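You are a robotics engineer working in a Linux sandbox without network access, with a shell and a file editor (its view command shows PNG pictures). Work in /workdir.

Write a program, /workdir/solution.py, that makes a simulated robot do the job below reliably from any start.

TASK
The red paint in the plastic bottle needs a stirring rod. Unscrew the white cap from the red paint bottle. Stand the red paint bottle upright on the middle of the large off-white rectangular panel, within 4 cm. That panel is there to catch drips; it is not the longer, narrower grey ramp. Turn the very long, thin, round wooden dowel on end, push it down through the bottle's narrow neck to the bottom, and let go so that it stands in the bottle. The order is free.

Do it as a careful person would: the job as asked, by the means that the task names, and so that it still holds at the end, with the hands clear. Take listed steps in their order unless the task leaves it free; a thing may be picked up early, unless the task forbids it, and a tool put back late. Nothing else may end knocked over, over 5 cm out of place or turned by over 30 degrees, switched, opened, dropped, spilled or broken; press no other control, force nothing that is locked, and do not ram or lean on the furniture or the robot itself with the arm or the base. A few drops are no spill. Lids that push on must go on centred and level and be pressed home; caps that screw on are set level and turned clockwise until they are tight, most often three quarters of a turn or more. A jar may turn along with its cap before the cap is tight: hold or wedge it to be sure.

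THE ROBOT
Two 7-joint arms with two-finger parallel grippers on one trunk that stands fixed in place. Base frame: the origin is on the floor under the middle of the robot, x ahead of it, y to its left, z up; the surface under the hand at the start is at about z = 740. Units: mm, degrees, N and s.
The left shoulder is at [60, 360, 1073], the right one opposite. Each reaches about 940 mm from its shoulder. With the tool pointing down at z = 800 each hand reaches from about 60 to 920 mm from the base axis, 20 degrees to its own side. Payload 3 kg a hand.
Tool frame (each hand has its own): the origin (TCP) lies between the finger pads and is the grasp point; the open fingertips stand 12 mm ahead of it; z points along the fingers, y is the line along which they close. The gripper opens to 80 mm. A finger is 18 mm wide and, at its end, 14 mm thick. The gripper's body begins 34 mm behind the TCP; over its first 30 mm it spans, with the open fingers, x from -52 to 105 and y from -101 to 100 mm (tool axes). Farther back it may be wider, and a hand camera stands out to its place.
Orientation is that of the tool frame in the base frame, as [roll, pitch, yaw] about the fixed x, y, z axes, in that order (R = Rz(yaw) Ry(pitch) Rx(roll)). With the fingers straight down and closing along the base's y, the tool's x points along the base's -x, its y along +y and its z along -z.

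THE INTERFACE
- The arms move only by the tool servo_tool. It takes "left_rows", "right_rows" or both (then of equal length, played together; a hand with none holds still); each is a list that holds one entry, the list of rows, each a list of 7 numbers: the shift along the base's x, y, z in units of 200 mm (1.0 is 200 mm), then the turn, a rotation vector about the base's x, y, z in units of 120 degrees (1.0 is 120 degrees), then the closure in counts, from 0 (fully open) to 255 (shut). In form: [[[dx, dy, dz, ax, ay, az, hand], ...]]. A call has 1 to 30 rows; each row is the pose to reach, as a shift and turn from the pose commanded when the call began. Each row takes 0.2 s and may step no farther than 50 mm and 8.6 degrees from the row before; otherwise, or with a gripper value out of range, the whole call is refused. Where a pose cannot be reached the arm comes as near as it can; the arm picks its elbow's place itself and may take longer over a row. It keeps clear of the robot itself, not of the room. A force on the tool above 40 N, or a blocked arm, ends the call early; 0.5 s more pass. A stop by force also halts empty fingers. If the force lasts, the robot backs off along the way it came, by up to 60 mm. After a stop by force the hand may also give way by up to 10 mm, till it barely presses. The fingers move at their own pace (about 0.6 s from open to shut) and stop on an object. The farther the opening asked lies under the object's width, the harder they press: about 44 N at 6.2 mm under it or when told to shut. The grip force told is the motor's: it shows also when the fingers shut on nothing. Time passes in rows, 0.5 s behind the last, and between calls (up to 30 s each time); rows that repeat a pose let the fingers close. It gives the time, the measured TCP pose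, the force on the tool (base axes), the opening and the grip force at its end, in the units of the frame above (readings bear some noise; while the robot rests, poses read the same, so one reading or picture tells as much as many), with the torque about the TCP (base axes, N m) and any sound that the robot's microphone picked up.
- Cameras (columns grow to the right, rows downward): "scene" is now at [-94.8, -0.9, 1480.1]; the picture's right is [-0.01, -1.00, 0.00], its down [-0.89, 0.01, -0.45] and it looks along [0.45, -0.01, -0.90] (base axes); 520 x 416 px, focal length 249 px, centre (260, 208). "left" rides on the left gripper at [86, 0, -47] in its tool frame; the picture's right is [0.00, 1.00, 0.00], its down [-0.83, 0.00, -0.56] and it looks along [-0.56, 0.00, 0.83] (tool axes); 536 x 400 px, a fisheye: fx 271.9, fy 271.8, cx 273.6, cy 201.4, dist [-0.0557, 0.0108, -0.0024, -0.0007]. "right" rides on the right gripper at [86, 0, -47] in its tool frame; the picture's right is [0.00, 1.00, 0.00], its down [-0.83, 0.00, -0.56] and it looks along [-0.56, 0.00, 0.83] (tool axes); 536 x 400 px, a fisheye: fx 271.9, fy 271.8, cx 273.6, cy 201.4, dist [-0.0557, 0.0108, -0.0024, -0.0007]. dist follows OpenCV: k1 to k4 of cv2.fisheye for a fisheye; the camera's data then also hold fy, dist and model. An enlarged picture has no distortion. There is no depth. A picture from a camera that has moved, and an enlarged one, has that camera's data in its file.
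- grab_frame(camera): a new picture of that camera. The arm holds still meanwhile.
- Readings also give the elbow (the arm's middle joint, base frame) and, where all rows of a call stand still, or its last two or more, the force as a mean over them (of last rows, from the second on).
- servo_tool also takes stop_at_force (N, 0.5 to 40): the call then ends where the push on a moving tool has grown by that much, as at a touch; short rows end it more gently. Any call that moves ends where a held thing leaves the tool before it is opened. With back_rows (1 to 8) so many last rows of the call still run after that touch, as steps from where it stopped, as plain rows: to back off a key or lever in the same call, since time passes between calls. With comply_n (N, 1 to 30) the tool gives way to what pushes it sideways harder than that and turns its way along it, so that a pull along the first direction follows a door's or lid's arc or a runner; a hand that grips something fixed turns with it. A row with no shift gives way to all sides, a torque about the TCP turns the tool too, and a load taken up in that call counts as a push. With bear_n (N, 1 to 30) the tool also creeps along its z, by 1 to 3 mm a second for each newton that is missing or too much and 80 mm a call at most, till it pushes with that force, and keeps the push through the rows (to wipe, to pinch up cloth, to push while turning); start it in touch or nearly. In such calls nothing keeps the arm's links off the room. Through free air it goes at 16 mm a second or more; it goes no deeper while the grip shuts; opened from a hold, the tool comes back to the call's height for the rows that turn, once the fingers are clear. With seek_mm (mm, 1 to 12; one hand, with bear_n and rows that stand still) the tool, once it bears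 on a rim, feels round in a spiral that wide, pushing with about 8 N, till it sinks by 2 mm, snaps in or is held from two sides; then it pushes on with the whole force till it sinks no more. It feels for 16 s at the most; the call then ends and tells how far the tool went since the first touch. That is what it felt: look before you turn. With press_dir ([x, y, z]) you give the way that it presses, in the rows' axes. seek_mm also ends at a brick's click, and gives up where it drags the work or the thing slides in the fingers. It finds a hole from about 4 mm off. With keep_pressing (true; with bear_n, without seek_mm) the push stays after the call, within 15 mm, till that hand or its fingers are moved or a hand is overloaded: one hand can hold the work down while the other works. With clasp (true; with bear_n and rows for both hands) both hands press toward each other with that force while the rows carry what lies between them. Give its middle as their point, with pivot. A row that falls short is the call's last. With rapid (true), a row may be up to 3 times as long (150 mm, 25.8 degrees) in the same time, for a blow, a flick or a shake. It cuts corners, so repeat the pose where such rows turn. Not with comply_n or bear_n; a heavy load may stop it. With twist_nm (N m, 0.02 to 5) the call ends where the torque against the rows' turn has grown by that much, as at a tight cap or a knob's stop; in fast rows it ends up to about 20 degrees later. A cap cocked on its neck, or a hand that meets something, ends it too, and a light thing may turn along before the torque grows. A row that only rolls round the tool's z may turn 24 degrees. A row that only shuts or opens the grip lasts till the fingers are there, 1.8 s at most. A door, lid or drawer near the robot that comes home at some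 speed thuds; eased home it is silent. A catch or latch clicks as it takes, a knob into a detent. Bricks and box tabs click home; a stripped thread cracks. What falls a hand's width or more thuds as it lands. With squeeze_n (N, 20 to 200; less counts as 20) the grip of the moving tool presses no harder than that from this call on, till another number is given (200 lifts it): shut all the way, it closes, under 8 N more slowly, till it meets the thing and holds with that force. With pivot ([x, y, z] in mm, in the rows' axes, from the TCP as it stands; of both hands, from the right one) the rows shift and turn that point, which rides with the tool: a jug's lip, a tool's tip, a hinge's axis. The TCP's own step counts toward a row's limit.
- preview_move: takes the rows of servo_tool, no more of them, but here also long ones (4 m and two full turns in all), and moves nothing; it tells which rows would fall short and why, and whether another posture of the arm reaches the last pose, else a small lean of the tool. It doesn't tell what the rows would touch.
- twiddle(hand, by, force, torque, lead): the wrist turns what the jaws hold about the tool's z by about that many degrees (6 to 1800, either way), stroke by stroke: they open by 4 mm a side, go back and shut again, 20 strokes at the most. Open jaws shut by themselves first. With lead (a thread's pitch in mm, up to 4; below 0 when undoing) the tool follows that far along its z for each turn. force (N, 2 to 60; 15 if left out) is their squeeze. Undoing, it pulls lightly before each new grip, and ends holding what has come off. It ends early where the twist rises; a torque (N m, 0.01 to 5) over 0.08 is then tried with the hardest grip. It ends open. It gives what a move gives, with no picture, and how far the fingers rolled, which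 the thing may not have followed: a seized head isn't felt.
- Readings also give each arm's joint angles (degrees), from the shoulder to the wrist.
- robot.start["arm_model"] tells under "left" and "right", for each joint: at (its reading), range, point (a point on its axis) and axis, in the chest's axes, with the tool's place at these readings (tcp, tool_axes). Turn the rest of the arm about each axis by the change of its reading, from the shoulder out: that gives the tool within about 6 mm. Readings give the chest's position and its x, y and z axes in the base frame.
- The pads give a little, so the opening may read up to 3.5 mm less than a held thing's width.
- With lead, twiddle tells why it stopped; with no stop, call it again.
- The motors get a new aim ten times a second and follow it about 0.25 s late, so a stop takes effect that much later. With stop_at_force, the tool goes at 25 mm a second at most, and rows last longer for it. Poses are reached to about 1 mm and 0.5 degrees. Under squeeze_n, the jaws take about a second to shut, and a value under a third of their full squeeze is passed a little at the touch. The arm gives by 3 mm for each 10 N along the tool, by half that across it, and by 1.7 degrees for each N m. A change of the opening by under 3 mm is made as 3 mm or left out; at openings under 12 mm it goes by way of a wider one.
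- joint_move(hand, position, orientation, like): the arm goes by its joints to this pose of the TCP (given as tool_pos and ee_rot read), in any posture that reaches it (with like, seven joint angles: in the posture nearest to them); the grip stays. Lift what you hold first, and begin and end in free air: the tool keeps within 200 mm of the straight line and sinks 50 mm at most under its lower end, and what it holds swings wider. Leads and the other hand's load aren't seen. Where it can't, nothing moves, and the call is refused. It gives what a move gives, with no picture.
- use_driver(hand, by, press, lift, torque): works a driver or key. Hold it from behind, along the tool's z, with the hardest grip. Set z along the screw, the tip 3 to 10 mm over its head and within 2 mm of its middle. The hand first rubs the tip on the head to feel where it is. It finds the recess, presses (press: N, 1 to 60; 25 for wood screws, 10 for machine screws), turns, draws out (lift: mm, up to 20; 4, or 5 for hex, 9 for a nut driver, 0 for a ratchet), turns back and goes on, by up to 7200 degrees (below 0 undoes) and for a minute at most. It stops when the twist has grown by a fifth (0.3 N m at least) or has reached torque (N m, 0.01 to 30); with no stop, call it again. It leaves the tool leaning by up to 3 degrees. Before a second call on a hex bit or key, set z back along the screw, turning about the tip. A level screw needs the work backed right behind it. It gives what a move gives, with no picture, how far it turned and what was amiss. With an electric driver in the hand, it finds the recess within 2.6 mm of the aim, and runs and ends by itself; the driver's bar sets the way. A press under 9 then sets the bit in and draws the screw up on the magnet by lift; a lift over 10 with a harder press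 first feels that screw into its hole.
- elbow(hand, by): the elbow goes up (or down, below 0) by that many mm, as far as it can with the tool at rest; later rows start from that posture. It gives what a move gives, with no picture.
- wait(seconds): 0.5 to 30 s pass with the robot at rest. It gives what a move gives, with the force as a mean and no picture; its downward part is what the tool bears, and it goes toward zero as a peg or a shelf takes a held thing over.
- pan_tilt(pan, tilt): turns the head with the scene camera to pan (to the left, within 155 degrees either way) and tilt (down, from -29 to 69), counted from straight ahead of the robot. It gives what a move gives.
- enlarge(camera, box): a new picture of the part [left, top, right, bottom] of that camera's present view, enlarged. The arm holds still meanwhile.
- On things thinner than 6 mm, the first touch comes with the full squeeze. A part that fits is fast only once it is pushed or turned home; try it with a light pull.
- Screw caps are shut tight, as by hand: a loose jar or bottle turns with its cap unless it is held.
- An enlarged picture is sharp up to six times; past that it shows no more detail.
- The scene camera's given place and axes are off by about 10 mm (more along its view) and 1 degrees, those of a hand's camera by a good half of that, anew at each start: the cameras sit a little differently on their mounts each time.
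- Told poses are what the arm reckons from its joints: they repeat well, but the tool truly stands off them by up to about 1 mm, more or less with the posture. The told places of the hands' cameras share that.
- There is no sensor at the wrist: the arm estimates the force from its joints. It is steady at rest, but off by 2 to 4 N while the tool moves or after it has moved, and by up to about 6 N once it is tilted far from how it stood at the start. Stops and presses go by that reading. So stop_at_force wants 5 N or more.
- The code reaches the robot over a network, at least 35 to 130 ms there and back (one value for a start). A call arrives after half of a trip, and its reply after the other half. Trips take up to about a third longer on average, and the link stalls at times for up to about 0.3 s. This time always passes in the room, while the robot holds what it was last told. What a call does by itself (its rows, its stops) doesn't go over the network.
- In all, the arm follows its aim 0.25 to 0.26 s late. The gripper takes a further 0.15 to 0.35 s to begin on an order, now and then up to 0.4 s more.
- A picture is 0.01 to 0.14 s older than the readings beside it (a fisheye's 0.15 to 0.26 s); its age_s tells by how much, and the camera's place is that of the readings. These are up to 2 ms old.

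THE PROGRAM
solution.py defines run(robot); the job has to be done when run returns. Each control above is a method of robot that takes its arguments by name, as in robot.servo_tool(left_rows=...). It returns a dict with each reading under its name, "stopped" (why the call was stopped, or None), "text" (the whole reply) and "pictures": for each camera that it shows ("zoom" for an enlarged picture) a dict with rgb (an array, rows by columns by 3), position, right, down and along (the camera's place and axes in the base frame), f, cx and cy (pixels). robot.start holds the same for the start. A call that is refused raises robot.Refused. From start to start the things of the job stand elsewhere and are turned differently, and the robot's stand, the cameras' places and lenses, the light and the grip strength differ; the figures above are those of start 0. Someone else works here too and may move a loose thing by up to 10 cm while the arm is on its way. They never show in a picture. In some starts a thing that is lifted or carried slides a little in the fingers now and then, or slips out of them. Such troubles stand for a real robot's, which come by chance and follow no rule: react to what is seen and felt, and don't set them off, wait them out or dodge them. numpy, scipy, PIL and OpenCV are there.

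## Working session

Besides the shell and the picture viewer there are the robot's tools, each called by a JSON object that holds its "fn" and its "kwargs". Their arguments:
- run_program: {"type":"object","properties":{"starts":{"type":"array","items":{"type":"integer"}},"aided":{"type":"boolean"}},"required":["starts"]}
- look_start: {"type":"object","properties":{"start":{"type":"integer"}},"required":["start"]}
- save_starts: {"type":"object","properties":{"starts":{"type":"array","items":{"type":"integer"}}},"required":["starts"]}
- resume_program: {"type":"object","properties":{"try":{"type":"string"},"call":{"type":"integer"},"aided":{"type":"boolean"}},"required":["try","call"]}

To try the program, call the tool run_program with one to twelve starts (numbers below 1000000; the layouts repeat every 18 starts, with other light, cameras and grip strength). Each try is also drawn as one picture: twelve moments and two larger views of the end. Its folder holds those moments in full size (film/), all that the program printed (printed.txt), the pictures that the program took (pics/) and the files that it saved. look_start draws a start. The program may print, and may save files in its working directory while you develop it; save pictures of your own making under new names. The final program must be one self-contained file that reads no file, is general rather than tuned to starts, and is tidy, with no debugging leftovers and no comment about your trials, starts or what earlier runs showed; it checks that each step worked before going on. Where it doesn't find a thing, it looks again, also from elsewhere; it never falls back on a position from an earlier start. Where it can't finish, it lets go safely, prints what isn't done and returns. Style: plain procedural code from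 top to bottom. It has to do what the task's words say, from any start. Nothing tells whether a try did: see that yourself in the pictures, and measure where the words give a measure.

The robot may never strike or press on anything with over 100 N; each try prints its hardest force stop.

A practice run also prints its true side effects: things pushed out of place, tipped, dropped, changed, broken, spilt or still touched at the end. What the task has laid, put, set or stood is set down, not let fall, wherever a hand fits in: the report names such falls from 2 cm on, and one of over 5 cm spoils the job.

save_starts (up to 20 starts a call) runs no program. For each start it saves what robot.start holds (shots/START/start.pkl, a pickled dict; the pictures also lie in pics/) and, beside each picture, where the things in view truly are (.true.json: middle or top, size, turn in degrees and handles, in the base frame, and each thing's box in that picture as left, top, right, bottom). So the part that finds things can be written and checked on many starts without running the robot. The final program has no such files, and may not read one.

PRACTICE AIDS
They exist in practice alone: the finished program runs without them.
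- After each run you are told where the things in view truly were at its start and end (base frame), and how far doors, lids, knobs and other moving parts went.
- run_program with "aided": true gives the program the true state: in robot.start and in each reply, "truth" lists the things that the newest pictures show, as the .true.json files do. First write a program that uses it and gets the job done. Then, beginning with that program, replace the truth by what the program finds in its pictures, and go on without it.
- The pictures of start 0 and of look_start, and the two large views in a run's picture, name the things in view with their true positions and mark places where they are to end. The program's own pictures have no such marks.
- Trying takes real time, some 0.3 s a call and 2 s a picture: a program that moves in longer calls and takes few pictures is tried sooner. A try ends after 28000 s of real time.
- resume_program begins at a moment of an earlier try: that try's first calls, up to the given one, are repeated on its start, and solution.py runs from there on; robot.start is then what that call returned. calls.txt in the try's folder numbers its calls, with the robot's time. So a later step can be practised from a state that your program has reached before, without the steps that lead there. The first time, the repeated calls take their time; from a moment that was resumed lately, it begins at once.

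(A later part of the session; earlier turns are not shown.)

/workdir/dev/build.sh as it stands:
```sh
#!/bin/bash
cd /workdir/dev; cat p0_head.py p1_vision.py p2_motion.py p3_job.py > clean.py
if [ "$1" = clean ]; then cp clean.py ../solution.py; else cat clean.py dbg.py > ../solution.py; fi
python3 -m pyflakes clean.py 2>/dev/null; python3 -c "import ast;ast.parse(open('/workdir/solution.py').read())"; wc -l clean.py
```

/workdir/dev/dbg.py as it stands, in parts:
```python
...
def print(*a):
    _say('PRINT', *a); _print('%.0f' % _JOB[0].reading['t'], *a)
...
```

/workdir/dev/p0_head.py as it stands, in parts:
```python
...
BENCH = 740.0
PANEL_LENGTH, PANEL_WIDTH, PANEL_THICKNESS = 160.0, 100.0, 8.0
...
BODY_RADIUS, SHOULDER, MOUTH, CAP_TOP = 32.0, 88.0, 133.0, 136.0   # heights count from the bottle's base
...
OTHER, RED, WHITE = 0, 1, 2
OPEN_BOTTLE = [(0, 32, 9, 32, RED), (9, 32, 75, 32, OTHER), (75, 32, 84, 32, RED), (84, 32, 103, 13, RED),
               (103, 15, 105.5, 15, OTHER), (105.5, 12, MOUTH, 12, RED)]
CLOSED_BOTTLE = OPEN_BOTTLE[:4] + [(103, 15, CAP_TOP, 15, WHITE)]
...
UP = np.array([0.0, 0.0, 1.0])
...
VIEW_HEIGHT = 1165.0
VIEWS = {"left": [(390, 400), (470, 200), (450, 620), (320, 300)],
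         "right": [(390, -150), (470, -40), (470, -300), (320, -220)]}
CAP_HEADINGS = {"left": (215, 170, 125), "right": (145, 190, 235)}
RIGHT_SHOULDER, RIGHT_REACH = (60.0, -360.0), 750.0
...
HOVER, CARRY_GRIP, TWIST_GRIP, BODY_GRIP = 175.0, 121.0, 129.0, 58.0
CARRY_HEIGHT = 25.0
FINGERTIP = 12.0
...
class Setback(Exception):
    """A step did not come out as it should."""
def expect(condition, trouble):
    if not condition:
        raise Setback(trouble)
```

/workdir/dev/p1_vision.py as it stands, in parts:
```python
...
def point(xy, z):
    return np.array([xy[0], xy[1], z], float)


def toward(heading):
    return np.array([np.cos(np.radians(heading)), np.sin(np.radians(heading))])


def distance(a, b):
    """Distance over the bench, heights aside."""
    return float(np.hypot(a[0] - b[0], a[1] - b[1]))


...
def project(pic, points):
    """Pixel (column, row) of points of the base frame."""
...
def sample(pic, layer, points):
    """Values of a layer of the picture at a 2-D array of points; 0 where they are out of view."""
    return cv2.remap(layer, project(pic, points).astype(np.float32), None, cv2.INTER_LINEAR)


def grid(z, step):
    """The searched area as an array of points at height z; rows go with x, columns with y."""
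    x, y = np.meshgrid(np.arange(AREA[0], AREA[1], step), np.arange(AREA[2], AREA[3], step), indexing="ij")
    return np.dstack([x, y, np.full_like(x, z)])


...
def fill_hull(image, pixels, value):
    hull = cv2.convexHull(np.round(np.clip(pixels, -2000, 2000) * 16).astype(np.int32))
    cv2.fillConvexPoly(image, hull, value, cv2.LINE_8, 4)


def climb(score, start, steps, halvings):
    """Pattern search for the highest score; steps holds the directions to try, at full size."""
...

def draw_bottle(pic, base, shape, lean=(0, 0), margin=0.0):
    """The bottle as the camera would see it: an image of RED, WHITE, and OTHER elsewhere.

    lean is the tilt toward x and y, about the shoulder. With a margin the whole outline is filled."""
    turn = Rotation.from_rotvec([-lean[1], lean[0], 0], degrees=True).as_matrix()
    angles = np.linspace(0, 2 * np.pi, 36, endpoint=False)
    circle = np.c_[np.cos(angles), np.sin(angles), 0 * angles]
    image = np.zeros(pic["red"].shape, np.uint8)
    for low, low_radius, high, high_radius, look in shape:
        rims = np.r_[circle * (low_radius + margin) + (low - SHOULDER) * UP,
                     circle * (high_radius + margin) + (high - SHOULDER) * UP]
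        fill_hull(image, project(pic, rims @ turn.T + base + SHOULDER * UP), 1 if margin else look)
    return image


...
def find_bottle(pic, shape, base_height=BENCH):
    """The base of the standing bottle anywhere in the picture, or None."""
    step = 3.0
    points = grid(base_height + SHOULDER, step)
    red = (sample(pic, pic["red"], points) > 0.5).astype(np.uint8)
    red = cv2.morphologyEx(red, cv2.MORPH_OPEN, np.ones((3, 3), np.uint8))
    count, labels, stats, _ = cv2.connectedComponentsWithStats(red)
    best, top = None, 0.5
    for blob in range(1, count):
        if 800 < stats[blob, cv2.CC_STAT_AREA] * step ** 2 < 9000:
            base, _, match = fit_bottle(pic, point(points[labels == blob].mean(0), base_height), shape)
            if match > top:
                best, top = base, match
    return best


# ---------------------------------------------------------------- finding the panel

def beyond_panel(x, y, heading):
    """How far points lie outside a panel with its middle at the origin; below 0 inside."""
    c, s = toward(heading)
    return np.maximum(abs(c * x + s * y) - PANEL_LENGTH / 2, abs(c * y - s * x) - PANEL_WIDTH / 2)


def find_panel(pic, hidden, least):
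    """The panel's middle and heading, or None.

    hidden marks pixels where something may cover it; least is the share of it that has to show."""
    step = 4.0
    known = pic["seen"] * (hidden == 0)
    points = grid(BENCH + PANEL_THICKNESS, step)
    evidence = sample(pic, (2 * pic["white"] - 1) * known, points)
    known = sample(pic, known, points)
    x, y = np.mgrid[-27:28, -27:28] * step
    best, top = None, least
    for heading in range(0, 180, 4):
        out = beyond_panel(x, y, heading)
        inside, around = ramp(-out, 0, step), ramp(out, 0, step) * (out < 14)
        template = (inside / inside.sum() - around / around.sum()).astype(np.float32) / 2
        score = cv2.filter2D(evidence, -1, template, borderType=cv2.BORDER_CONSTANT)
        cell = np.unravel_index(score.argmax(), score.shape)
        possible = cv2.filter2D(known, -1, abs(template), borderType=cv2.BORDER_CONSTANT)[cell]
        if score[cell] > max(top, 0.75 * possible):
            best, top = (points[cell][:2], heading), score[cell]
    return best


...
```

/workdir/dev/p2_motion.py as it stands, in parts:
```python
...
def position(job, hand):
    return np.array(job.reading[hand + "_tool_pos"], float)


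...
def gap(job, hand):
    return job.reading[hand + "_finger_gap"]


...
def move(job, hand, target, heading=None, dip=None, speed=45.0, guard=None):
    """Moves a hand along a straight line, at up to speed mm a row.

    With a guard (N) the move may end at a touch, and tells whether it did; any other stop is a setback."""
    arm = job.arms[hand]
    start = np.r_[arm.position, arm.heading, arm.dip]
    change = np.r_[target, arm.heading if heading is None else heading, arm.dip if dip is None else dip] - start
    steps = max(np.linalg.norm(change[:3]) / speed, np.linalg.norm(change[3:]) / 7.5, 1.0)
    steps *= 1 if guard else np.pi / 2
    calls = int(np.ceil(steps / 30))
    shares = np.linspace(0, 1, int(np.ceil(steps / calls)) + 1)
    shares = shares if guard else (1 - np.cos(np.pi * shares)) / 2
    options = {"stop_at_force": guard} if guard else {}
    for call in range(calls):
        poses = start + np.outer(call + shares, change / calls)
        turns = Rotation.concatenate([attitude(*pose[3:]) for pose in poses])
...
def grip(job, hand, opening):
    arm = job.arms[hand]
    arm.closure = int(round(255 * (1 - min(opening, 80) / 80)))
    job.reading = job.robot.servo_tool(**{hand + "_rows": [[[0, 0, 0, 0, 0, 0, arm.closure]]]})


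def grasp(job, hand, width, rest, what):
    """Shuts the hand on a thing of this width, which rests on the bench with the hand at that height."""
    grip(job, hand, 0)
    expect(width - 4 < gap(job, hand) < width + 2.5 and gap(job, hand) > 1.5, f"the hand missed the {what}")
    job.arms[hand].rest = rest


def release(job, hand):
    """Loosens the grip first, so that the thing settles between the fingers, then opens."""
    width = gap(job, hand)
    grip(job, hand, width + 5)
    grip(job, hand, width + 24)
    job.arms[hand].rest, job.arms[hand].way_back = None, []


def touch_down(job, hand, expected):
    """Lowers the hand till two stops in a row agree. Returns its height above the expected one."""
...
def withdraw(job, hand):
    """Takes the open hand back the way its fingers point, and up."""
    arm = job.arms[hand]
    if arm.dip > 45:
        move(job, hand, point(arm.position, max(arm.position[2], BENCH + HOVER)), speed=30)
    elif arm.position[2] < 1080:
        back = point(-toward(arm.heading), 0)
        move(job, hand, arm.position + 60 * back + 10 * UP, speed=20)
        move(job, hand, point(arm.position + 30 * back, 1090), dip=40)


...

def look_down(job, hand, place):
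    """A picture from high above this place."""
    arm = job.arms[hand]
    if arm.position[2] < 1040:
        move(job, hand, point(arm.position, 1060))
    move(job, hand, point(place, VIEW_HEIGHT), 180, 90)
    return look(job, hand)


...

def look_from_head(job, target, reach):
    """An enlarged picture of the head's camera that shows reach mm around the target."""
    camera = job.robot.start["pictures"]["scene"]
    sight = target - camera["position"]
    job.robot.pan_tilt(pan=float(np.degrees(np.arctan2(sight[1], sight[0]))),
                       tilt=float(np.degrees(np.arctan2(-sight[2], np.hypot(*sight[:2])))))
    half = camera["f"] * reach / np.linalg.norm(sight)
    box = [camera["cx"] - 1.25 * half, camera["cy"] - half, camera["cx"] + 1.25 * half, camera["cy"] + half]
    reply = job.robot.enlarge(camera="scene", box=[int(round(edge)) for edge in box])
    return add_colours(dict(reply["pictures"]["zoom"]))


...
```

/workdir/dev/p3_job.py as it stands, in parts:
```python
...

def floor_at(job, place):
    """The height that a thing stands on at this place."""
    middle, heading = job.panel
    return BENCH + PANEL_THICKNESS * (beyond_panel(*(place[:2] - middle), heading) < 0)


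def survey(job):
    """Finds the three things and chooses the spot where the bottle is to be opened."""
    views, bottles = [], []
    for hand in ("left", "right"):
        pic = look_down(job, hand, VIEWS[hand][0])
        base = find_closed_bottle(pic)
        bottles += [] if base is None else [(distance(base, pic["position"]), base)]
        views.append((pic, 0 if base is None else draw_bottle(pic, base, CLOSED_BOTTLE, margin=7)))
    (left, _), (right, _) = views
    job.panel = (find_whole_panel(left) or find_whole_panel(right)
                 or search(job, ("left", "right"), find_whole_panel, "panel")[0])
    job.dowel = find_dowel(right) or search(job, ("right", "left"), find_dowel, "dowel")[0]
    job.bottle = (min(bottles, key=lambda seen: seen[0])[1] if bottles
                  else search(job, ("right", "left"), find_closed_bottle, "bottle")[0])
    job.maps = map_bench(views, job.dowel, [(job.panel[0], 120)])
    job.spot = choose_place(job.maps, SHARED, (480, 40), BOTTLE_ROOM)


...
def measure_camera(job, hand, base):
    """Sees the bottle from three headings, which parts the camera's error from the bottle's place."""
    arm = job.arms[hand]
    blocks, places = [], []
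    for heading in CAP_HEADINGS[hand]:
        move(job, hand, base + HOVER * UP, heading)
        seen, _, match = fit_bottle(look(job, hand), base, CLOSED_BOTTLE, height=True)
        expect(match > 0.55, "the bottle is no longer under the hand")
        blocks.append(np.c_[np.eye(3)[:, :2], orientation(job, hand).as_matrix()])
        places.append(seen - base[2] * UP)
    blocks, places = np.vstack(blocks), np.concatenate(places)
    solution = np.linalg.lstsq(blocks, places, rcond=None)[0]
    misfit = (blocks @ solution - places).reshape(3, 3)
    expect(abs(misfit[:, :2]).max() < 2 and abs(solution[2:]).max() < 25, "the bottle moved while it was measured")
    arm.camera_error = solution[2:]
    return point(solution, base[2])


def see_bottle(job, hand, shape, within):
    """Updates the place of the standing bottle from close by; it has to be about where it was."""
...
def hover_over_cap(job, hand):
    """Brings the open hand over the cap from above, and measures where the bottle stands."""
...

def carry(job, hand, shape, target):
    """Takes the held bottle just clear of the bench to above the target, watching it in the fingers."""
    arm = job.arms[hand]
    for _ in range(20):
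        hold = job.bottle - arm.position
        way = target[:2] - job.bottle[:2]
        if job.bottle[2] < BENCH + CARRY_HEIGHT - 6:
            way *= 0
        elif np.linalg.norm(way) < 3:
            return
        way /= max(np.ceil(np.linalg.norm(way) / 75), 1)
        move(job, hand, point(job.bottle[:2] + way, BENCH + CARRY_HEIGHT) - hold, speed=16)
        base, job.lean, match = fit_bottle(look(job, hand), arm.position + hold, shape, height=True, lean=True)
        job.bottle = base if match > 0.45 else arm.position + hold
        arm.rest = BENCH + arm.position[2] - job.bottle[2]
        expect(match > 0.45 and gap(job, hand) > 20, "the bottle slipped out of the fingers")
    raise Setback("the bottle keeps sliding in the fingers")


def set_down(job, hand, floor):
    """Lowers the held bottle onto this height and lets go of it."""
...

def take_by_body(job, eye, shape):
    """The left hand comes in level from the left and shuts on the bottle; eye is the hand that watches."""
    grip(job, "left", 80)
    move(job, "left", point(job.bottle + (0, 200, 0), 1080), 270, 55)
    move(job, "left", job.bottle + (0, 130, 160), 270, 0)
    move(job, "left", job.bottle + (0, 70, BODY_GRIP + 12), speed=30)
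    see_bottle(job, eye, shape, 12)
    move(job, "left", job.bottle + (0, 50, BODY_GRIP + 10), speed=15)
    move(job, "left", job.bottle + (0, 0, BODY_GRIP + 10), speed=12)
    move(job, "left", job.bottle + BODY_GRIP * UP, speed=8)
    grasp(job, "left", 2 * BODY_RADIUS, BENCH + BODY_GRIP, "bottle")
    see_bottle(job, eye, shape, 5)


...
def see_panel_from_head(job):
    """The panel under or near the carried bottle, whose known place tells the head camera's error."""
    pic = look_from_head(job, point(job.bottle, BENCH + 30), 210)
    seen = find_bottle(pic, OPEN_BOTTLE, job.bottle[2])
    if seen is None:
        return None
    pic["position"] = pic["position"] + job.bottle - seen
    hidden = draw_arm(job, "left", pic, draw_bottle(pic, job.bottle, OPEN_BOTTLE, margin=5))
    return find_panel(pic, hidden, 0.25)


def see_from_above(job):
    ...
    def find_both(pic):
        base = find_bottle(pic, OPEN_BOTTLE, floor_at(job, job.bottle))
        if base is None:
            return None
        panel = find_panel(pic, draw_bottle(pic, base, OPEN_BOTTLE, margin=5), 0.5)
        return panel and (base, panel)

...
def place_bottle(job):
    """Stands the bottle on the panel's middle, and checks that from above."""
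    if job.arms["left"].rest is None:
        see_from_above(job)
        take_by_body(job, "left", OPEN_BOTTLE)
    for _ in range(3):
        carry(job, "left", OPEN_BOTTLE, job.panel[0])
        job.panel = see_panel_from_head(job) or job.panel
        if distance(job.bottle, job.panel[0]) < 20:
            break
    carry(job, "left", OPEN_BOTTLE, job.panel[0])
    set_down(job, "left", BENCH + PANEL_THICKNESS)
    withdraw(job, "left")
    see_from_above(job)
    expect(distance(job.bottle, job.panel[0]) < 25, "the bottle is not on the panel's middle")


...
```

View /tmp/a.png

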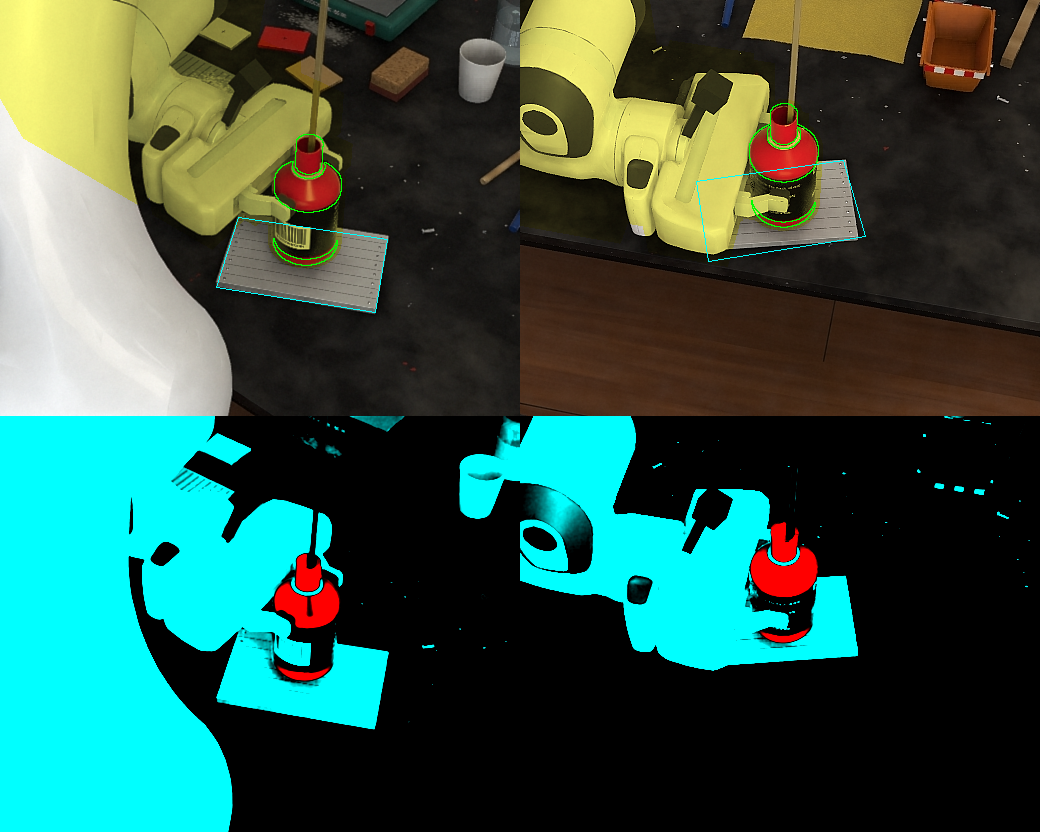

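```bash
cd /workdir/dev; python3 - <<'E'
s=open('p1_vision.py').read()
a=s.index("def draw_bottle"); b=s.index("# ---------------------------------------------------------------- finding the panel")
s=s[:a]+'''def draw_bottle(pic, base, shape, margin=0.0):
    """The upright bottle as the camera would see it: an image of RED, WHITE, and OTHER elsewhere.

    With a margin the whole outline is filled."""
    circle = np.c_[toward(np.arange(0, 360, 10)).T, np.zeros(36)]
    image = np.zeros(pic["red"].shape, np.uint8)
    for low, low_radius, high, high_radius, look in shape:
        rims = np.r_[circle * (low_radius + margin) + low * UP, circle * (high_radius + margin) + high * UP]
        fill_hull(image, project(pic, base + rims), 1 if margin else look)
    return image


def fit_bottle(pic, base, shape, height=False):
    """Moves the bottle's drawing onto the picture. Returns its base and a match up to 1."""
    evidence = {RED: 2 * pic["red"] - 1, WHITE: 2 * pic["white"] - 1}

    def score(guess):
        image = draw_bottle(pic, guess, shape)
        return sum(cv2.sumElems(cv2.bitwise_and(layer, layer, mask=cv2.compare(image, look, cv2.CMP_EQ)))[0]
                   for look, layer in evidence.items())

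    steps = list(4 * np.eye(3)[:2])
    if height:
        sight = base + SHOULDER * UP - pic["position"]
        steps += [4 * UP, 6 * sight / np.linalg.norm(sight)]
    best, top = climb(score, base, steps, 4)
    return best, top / max(np.count_nonzero(draw_bottle(pic, best, shape)), 150)


def find_bottle(pic, shape, near=None):
    """The base of the standing bottle, anywhere on the bench or near a former base; None if it does not show."""
    step = 3.0
    base_height = BENCH if near is None else near[2]
    points = grid(base_height + SHOULDER, step)
    red = (sample(pic, pic["red"], points) > 0.5).astype(np.uint8)
    red = cv2.morphologyEx(red, cv2.MORPH_OPEN, np.ones((3, 3), np.uint8))
    count, labels, stats, _ = cv2.connectedComponentsWithStats(red)
    best, top = None, 0.5 if near is None else 0.3
    for blob in range(1, count):
        if 800 < stats[blob, cv2.CC_STAT_AREA] * step ** 2 < 9000:
            guess = point(points[labels == blob].mean(0), base_height)
            if near is None or distance(guess, near) < 160:
                base, match = fit_bottle(pic, guess, shape)
                if match > top:
                    best, top = base, match
    return best


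'''+s[b:]
s=s.replace("points = grid(BENCH + PANEL_THICKNESS, step)","points = grid(BENCH + PANEL_THICKNESS / 2, step)")
open('p1_vision.py','w').write(s)

s=open('p0_head.py').read()
s=s.replace('''CAP_HEADINGS =''','''PARKED = {"left": (390, 600), "right": (390, -330)}
CAP_HEADINGS =''')
s=s.replace("CARRY_HEIGHT = 25.0","CARRY_HEIGHT = 18.0")
open('p0_head.py','w').write(s)

s=open('p2_motion.py').read()
s=s.replace('''    steps = max(np.linalg.norm(change[:3]) / speed''','''    if abs(change).max() < 0.3:
        return False
    steps = max(np.linalg.norm(change[:3]) / speed''')
s=s.replace('''    arm.closure = int(round(255 * (1 - min(opening, 80) / 80)))
    job.reading = job.robot.servo_tool(**{hand + "_rows": [[[0, 0, 0, 0, 0, 0, arm.closure]]]})
''','''    closure = int(round(255 * (1 - min(opening, 80) / 80)))
    if closure != arm.closure:
        job.reading = job.robot.servo_tool(**{hand + "_rows": [[[0, 0, 0, 0, 0, 0, closure]]]})
        arm.closure = closure
''')
a=s.index("def look_down"); b=s.index("def look_from_head")
s=s[:a]+'''def go_high(job, hand, place):
    """Takes the hand high above this place, fingers down."""
    arm = job.arms[hand]
    if arm.position[2] < 1040:
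        move(job, hand, point(arm.position, 1060))
    move(job, hand, point(place, VIEW_HEIGHT), 180, 90)


def search(job, hands, finder, what, first=None):
    """Looks down from one place after another till finder finds something. Returns that and the picture."""
    for hand in hands:
        for place in ([] if first is None else [first]) + VIEWS[hand]:
            go_high(job, hand, place)
            pic = look(job, hand)
            found = finder(pic)
            if found is not None:
                return found, pic
        go_high(job, hand, PARKED[hand])
    raise Setback(f"the {what} is not to be seen")


'''+s[b:]
s=s.replace("arm.position + 60 * back + 10 * UP","arm.position + 55 * back + 10 * UP")
open('p2_motion.py','w').write(s)

s=open('p3_job.py').read()
s=s.replace('''def floor_at(job, place):
    """The height that a thing stands on at this place."""
    middle, heading = job.panel
    return BENCH + PANEL_THICKNESS * (beyond_panel(*(place[:2] - middle), heading) < 0)
''','''def off_panel(job, place):
    """How far this place lies outside the panel; below 0 on it."""
    middle, heading = job.panel
    return beyond_panel(*(place[:2] - middle), heading)


def floor_at(job, place):
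    """The height that a thing stands on at this place."""
    return BENCH + PANEL_THICKNESS * (off_panel(job, place) < 0)
''')
s=s.replace('''        pic = look_down(job, hand, VIEWS[hand][0])
''','''        go_high(job, hand, VIEWS[hand][0])
        pic = look(job, hand)
''')
s=s.replace("seen, _, match = fit_bottle","seen, match = fit_bottle").replace("base, _, match = fit_bottle","base, match = fit_bottle")
a=s.index("def carry("); b=s.index("def take_by_body")
s=s[:a]+'''def set_down(job, hand):
    """Lowers the held bottle till it stands, and lets go of it."""
    floor = floor_at(job, job.bottle)
    above = touch_down(job, hand, job.arms[hand].rest - BENCH + floor)
    job.bottle = point(job.bottle, floor)
    expect(abs(above) < 5, "the bottle does not stand where it should")
    release(job, hand)


def carry(job, hand, shape, target):
    """Takes the held bottle just clear of the bench to above the target, watching it in the fingers.

    Where it has slid and there is level ground under it, it is set down and gripped anew."""
    arm = job.arms[hand]
    grip_height, width, what = (CARRY_GRIP, 30, "cap") if arm.dip > 45 else (BODY_GRIP, 2 * BODY_RADIUS, "bottle")
    for _ in range(40):
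        way, outside = target[:2] - job.bottle[:2], off_panel(job, job.bottle)
        height = BENCH + CARRY_HEIGHT + PANEL_THICKNESS * (outside < 125)
        slid = arm.position[2] - job.bottle[2] - grip_height
        if np.linalg.norm(way) < 4:
            return
        if slid > 7 and not -15 < outside < BODY_RADIUS + 12:
            set_down(job, hand)
            see_bottle(job, hand, shape, 10)
            move(job, hand, job.bottle + grip_height * UP, speed=8)
            grasp(job, hand, width, BENCH + grip_height, what)
            continue
        stride = 80 if outside < 15 else np.clip(outside - 50, 35, 80)
        way *= 0 if job.bottle[2] < height - 12 else min(1, stride / np.linalg.norm(way))
        hold = job.bottle - arm.position
        job.bottle = point(job.bottle[:2] + way, height)
        move(job, hand, job.bottle - hold, speed=16)
        base, match = fit_bottle(look(job, hand), job.bottle, shape, height=True)
        expect(match > 0.45 and gap(job, hand) > 20, "the bottle slipped out of the fingers")
        job.bottle, arm.rest = base, BENCH + arm.position[2] - base[2]
    raise Setback("the bottle keeps sliding in the fingers")


def bring_bottle(job):
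    """Carries the bottle by its cap to the spot, with the right hand if that reaches it.

    Ends with the right hand open over the cap."""
    hand, other = ("right", "left") if distance(job.bottle, RIGHT_SHOULDER) < RIGHT_REACH else ("left", "right")
    go_high(job, other, PARKED[other])
    hover_over_cap(job, hand)
    if distance(job.bottle, job.spot) > 12:
        move(job, hand, job.bottle + HOVER * UP)
        move(job, hand, job.bottle + CARRY_GRIP * UP, speed=14)
        see_bottle(job, hand, CLOSED_BOTTLE, 4)
        grasp(job, hand, 30, BENCH + CARRY_GRIP, "cap")
        carry(job, hand, CLOSED_BOTTLE, job.spot)
        set_down(job, hand)
        grip(job, hand, 80)
        withdraw(job, hand)
    if hand == "left":
        go_high(job, hand, PARKED[hand])
        hover_over_cap(job, "right")
    else:
        see_bottle(job, hand, CLOSED_BOTTLE, 15)
    expect(distance(job.bottle, job.spot) < 20, "the bottle is not at the spot")


'''+s[b:]
s=s.replace("find_bottle(pic, OPEN_BOTTLE, job.bottle[2])","find_bottle(pic, OPEN_BOTTLE, job.bottle)")
s=s.replace("find_bottle(pic, OPEN_BOTTLE, floor_at(job, job.bottle))","find_bottle(pic, OPEN_BOTTLE, point(job.bottle, floor_at(job, job.bottle)))")
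s=s.replace('''        job.panel = see_panel_from_head(job) or job.panel
        if distance(job.bottle, job.panel[0]) < 20:
            break
    carry(job, "left", OPEN_BOTTLE, job.panel[0])
    set_down(job, "left", BENCH + PANEL_THICKNESS)
''','''        seen = see_panel_from_head(job)
        if seen is None or not 20 < distance(seen[0], job.panel[0]) < 140:
            break
        job.panel = seen
    set_down(job, "left")
''')
open('p3_job.py','w').write(s)
E
./build.sh
cat > sum.py <<'E'
import sys,glob,re,pickle,numpy as np
for d in sorted(sum([glob.glob(f'/workdir/runs/{a}*') for a in sys.argv[1:]],[]),key=lambda d:(d.split('/')[-1][:3],int(d.split('start')[-1]))):
    try: T=open(d+'/trace.txt').read().split('\n')
    except Exception: print(d,'no trace'); continue
    out=[]; prev={}
    for i,l in enumerate(T):
        t=l[:6].strip()
        if 'PRINT' in l and 'stands on the panel with' not in l: out.append(t+l.split('PRINT')[1])
        if 'SOUND' in l or 'Traceback' in l: out.append(l.strip()[:140])
        if "out of reach" in l: out.append(t+' REACH '+l.split('reach')[-1][-120:])
        if 'stopped' in l and 'as much as was asked' not in l and 'left the tool' not in l: out.append(l[:230])
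        if 'fit_bottle' in l and '< carry' in l:
            m=re.findall(r'\[([^\]]*)\]',l); a,b=[np.array(x.split(),float) for x in m[:2]]
            if np.abs(a-b).max()>3.2: out.append(f'{t} SLID {np.round(b-a,1)} at {a}')
        if 'measure_tip (' in l and '->' in l:
            m=re.findall(r'\[([^\]]*)\]',l)
            if len(m)>1:
                a,b=[np.array(x.split(),float) for x in m[:2]]
                if np.abs(a-b).max()>4.5: out.append(f'{t} TIP {np.round(b-a,1)}')
        if 'touch_down (' in l and '->' in l and abs(float(l.split('->')[1].split()[0]))>2.2: out.append(l.strip())
        if 'see_panel_from_head  -> None' in l: out.append(t+' head None')
    print(d.split('/')[-1],'|',' ; '.join(out))
E
```

```text
966 clean.py
```

{"fn": "run_program", "kwargs": {"starts": [14,13,9,17,7,8], "aided": true}}

```text
start 14: the program ran to its end; ended at 220 s after 143 calls; force stops 0; side effects: none; picture: runs/014_start14/film.png
truly, at the start (base frame, mm): red paint bottle middle [540.0, 173.0, 806.0], turned 45.0 degrees; spare floor panel middle [508.0, 571.0, 744.0], turned 123.0 degrees; wooden dowel middle [450.0, -172.0, 742.0], turned -30.0 degrees; lid middle [540.0, 173.0, 862.0], turned 45.0 degrees
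truly, at the end (base frame, mm): red paint bottle middle [497.0, 559.0, 814.0], turned 45.0 degrees; spare floor panel middle [508.0, 571.0, 744.0], turned 123.0 degrees; wooden dowel middle [497.0, 552.0, 892.0], turned 177.0 degrees; lid middle [445.0, -68.0, 754.0], turned -69.0 degrees; model skip middle [680.0, 55.0, 763.0], turned 0.0 degrees; spare wheel middle [670.0, -195.0, 751.0], turned -90.0 degrees; model timber middle [735.0, -88.0, 747.0], turned -85.0 degrees; model timber middle [750.0, -110.0, 747.0], turned -86.0 degrees; model timber middle [760.0, -25.0, 747.0], turned -104.0 degrees
truly, parts that move: near cab door turns from 0 (shut) to 80 (open) degrees: 0 at the start, 0 to 0 on the way, 0 at the end; far cab door turns from 0 (shut) to 80 (open) degrees: 0 at the start, 0 to 0 on the way, 0 at the end; truck front wheels turns from 0 (shut) to 360 (open) degrees: -0 at the start, -0 to -0 on the way, -0 at the end; drill switch turns from 0 (shut) to 24 (open) degrees: -0 at the start, -0 to -0 on the way, -0 at the end
220 The open bottle stands on the panel with the dowel in it.

start 13: the program ran to its end; ended at 257 s after 163 calls; force stops 0; side effects: none; picture: runs/014_start13/film.png
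truly, at the start (base frame, mm): red paint bottle middle [512.0, 330.0, 806.0], turned -118.0 degrees; spare floor panel middle [479.0, 492.0, 744.0], turned -139.0 degrees; wooden dowel middle [500.0, -172.0, 742.0], turned -30.0 degrees; model skip middle [730.0, 55.0, 763.0], turned 0.0 degrees; lid middle [512.0, 330.0, 862.0], turned -118.0 degrees; model timber middle [785.0, -88.0, 747.0], turned -85.0 degrees; model timber middle [810.0, -25.0, 747.0], turned -104.0 degrees; cup of nuts middle [855.0, 65.0, 770.0], turned -90.0 degrees; model timber middle [800.0, -110.0, 747.0], turned -86.0 degrees; spare wheel middle [720.0, -195.0, 751.0], turned -90.0 degrees
truly, at the end (base frame, mm): red paint bottle middle [479.0, 485.0, 814.0], turned -118.0 degrees; spare floor panel middle [479.0, 492.0, 744.0], turned -139.0 degrees; wooden dowel middle [473.0, 484.0, 892.0], turned -171.0 degrees; lid middle [464.0, -64.0, 754.0], turned 129.0 degrees; model skip middle [730.0, 55.0, 763.0], turned 0.0 degrees; spare wheel middle [720.0, -195.0, 751.0], turned -90.0 degrees
truly, parts that move: near cab door turns from 0 (shut) to 80 (open) degrees: 0 at the start, 0 to 0 on the way, 0 at the end; far cab door turns from 0 (shut) to 80 (open) degrees: 0 at the start, 0 to 0 on the way, 0 at the end; truck front wheels turns from 0 (shut) to 360 (open) degrees: -0 at the start, -0 to -0 on the way, -0 at the end
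257 The open bottle stands on the panel with the dowel in it.

start 9: the program ran to its end; ended at 225 s after 143 calls; force stops 0; side effects: none; picture: runs/014_start9/film.png
truly, at the start (base frame, mm): red paint bottle middle [415.0, 277.0, 806.0], turned -8.0 degrees; spare floor panel middle [456.0, 525.0, 744.0], turned 139.0 degrees; wooden dowel middle [450.0, -222.0, 742.0], turned -30.0 degrees; lid middle [415.0, 277.0, 862.0], turned -8.0 degrees
truly, at the end (base frame, mm): red paint bottle middle [455.0, 524.0, 814.0], turned -7.0 degrees; spare floor panel middle [456.0, 525.0, 744.0], turned 139.0 degrees; wooden dowel middle [461.0, 524.0, 892.0], turned 178.0 degrees; lid middle [459.0, -66.0, 754.0], turned -124.0 degrees; model skip middle [680.0, 5.0, 763.0], turned 0.0 degrees; spare wheel middle [670.0, -245.0, 751.0], turned -90.0 degrees; model timber middle [735.0, -138.0, 747.0], turned -85.0 degrees; model timber middle [760.0, -75.0, 747.0], turned -104.0 degrees
truly, parts that move: near cab door turns from 0 (shut) to 80 (open) degrees: 0 at the start, 0 to 0 on the way, 0 at the end; far cab door turns from 0 (shut) to 80 (open) degrees: 0 at the start, 0 to 0 on the way, 0 at the end; truck front wheels turns from 0 (shut) to 360 (open) degrees: -0 at the start, -0 to -0 on the way, -0 at the end; drill switch turns from 0 (shut) to 24 (open) degrees: -0 at the start, -0 to -0 on the way, -0 at the end
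225 The open bottle stands on the panel with the dowel in it.

start 17: the program ran to its end; ended at 214 s after 135 calls; force stops 1, the hardest at 40 N; side effects: none; picture: runs/014_start17/film.png
truly, at the start (base frame, mm): red paint bottle middle [582.0, 156.0, 806.0], turned -97.0 degrees; spare floor panel middle [410.0, 251.0, 744.0], turned -82.0 degrees; wooden dowel middle [450.0, -172.0, 742.0], turned -30.0 degrees; lid middle [582.0, 156.0, 862.0], turned -97.0 degrees; paint brush middle [764.0, 341.0, 745.0], turned 5.0 degrees
truly, at the end (base frame, mm): red paint bottle middle [402.0, 252.0, 814.0], turned -100.0 degrees; spare floor panel middle [410.0, 251.0, 744.0], turned -82.0 degrees; wooden dowel middle [402.0, 259.0, 892.0], turned 179.0 degrees; lid middle [405.0, -63.0, 754.0], turned 147.0 degrees; model skip middle [680.0, 55.0, 763.0], turned 0.0 degrees; spare wheel middle [670.0, -195.0, 751.0], turned -90.0 degrees; model timber middle [735.0, -88.0, 747.0], turned -85.0 degrees; model timber middle [750.0, -110.0, 747.0], turned -86.0 degrees; model timber middle [760.0, -25.0, 747.0], turned -104.0 degrees
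truly, parts that move: near cab door turns from 0 (shut) to 80 (open) degrees: 0 at the start, 0 to 0 on the way, 0 at the end; far cab door turns from 0 (shut) to 80 (open) degrees: 0 at the start, 0 to 0 on the way, 0 at the end; truck front wheels turns from 0 (shut) to 360 (open) degrees: -0 at the start, -0 to -0 on the way, -0 at the end
214 The open bottle stands on the panel with the dowel in it.

start 7: the program ran to its end; ended at 218 s after 138 calls; force stops 0; side effects: none; picture: runs/014_start7/film.png
truly, at the start (base frame, mm): red paint bottle middle [454.0, 20.0, 806.0], turned -114.0 degrees; spare floor panel middle [496.0, 521.0, 744.0], turned -42.0 degrees; wooden dowel middle [500.0, -172.0, 742.0], turned -30.0 degrees; lid middle [454.0, 20.0, 862.0], turned -114.0 degrees
truly, at the end (base frame, mm): red paint bottle middle [491.0, 523.0, 814.0], turned -111.0 degrees; spare floor panel middle [496.0, 521.0, 744.0], turned -42.0 degrees; wooden dowel middle [486.0, 520.0, 892.0], turned 175.0 degrees; lid middle [466.0, -70.0, 754.0], turned 131.0 degrees; model skip middle [730.0, 55.0, 763.0], turned 0.0 degrees; spare wheel middle [720.0, -195.0, 751.0], turned -90.0 degrees
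truly, parts that move: near cab door turns from 0 (shut) to 80 (open) degrees: 0 at the start, 0 to 0 on the way, 0 at the end; truck front wheels turns from 0 (shut) to 360 (open) degrees: -0 at the start, -0 to -0 on the way, -0 at the end; far cab door turns from 0 (shut) to 80 (open) degrees: 0 at the start, 0 to 0 on the way, 0 at the end
218 The open bottle stands on the panel with the dowel in it.

start 8: the program ran to its end; ended at 225 s after 137 calls; force stops 0; side effects: none; picture: runs/014_start8/film.png
truly, at the start (base frame, mm): red paint bottle middle [564.0, -103.0, 806.0], turned 85.0 degrees; spare floor panel middle [414.0, 382.0, 744.0], turned -178.0 degrees; wooden dowel middle [450.0, -272.0, 742.0], turned -30.0 degrees; lid middle [564.0, -103.0, 862.0], turned 85.0 degrees; far cab door middle [549.0, -595.0, 899.0], turned to 0.0 degrees (shut 0.0, open 80.0); near cab door middle [375.0, -595.0, 899.0], turned to 0.0 degrees (shut 0.0, open 80.0); spare wheel middle [670.0, -295.0, 751.0], turned -90.0 degrees; green battery middle [680.0, -400.0, 750.0], turned -86.0 degrees
truly, at the end (base frame, mm): red paint bottle middle [412.0, 389.0, 814.0], turned 85.0 degrees; spare floor panel middle [414.0, 382.0, 744.0], turned -178.0 degrees; wooden dowel middle [406.0, 390.0, 892.0], turned 176.0 degrees; lid middle [464.0, -74.0, 754.0], turned -30.0 degrees; model skip middle [680.0, -45.0, 763.0], turned 0.0 degrees; model timber middle [735.0, -188.0, 747.0], turned -85.0 degrees; model timber middle [760.0, -125.0, 747.0], turned -104.0 degrees
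truly, parts that move: far cab door turns from 0 (shut) to 80 (open) degrees: 0 at the start, 0 to 0 on the way, 0 at the end; near cab door turns from 0 (shut) to 80 (open) degrees: 0 at the start, 0 to 0 on the way, 0 at the end; truck front wheels turns from 0 (shut) to 360 (open) degrees: -0 at the start, -0 to -0 on the way, -0 at the end
225 The open bottle stands on the panel with the dowel in it.
```

```bash
cd /workdir; python3 dev/sum.py 014; grep -n -B6 -A8 "40 N" runs/014_start17/trace.txt | cut -c1-260; grep -hE "errors" runs/014*/trace.txt; python3 dev/t6.py 2>/dev/null; cd dev; python3 t6.py 014_start14 014_start13 014_start17 014_start8 014_start9 014_start7
```

```text
014_start7 | 157.8 TIP [-1.1  6.2 -2.9]
014_start8 | 168.6 TIP [-1.2 10.2 -4. ] ; 184.1 touch_down (, right, 938.72) -> -2.52 < insert_dowel
014_start9 | 
014_start13 | 137.7 touch_down (, right, 761.00) -> 7.80 < put_cap_down ; 211.8 SLID [  1.2  -0.4 -17. ] at [493.7  40.3 758. ]
014_start14 | 
014_start17 |  139.2   r [423.1, -216.5, 752.6] F[-1.6, -1.2, -0.8] gap 30.5 q 0 23 13 151 -40 8 -7 stopped in row 8 (right hand): the force on the tool passed its limit at 40 N (the readings are from after the  ; 164.5 TIP [-1.2 11.4 -3.9]
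111- 133.6 PIC 17 see_dowel<w bottle[482.0, 41.0, 807.0] t0 panel[410.0, 251.0, 744.0] t0 dowel[450.0, -172.0, 742.0] t90 lid[405.0, -63.0, 754.0] t0
112- 133.6 see_dowel (, [ 421.6 -216. ], 239.23, 50.00, 25) -> ([ 423.3 -216.6], 239.15) < pick_dowel
113- 136.0   r [423.5, -216.4, 766.2] F[-0.2, -0.7, -0.1] gap 30.5 q -3 20 16 152 -37 9 -10  
114- 136.0 PIC 18 see_dowel<w bottle[482.0, 41.0, 807.0] t0 panel[410.0, 251.0, 744.0] t0 dowel[450.0, -172.0, 742.0] t90 lid[405.0, -63.0, 754.0] t0
115- 136.0 see_dowel (, [ 423.3 -216.6], 239.15, 50.00, 8) -> ([ 423.1 -216.5], 239.14) < pick_dowel
116- 137.2   r [423.2, -216.4, 760.9] F[-0.3, 0.4, -0.2] gap 30.5 q -2 21 15 152 -38 9 -8  
117: 139.2   r [423.1, -216.5, 752.6] F[-1.6, -1.2, -0.8] gap 30.5 q 0 23 13 151 -40 8 -7 stopped in row 8 (right hand): the force on the tool passed its limit at 40 N (the readings are from after the 
118- 140.2   r [423.2, -216.6, 752.5] F[-2.3, -1.4, 0.5] gap 30.5 q 0 23 12 151 -40 7 -7 stopped in row 3 (right hand): the force on the tool changed by as much as was asked; the commanded pose now l 
119- 140.2 touch_down (, right, 752.00) -> 0.50 < pick_dowel
120- 140.2 PIC 19 see_dowel<w bottle[482.0, 41.0, 807.0] t0 panel[410.0, 251.0, 744.0] t0 dowel[450.0, -172.0, 742.0] t90 lid[405.0, -63.0, 754.0] t0
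121- 140.2 see_dowel (, [ 423.1 -216.5], 239.14, 50.00, 7) -> ([ 423.1 -216.2], 239.17) < pick_dowel
122- 141.9   r [423.1, -216.6, 752.5] F[-1.6, -0.9, -0.8] gap 3.9 q 0 23 11 151 -41 7 -6  
123- 141.9 PIC 20 insert_dowel<attempt bottle[482.0, 41.0, 807.0] t0 panel[410.0, 251.0, 744.0] t0 dowel[450.0, -172.0, 743.0] t90 lid[405.0, -63.0, 754.0] t0
124- 143.8   r [423.5, -216.5, 779.8] F[0.0, -0.8, -1.2] gap 3.9 q -6 17 20 154 -34 10 -12  
125- 145.9   r [423.1, -216.0, 930.4] F[0.6, -0.6, -1.6] gap 3.9 q -14 -16 38 156 17 37 -49  
 256.8 errors ['[-4.5 -2.   6.1]', '[0.2 2.7 8.6]']
 220.2 errors ['[ 4.8 -7.2  0.8]', '[-4.4 -0.1  3.5]']
 214.0 errors ['[-1.7  1.   4.5]', '[-0.2 -9.7 -0.7]']
 217.8 errors ['[5.6 3.  0.3]', '[ 0.8  2.5 -4.6]']
 225.3 errors ['[-3.   7.1  3.2]', '[ 2.3  1.7 -1.3]']
 224.8 errors ['[-1.3 -2.   6.7]', '[ 6.2 -9.6 -7.5]']Traceback (most recent call last):
  File "/workdir/dev/t6.py", line 11, in <module>
    seen,_,m=fit_bottle(pic,job.bottle,OPEN_BOTTLE)
    ^^^^^^^^
ValueError: not enough values to unpack (expected 3, got 2)
```

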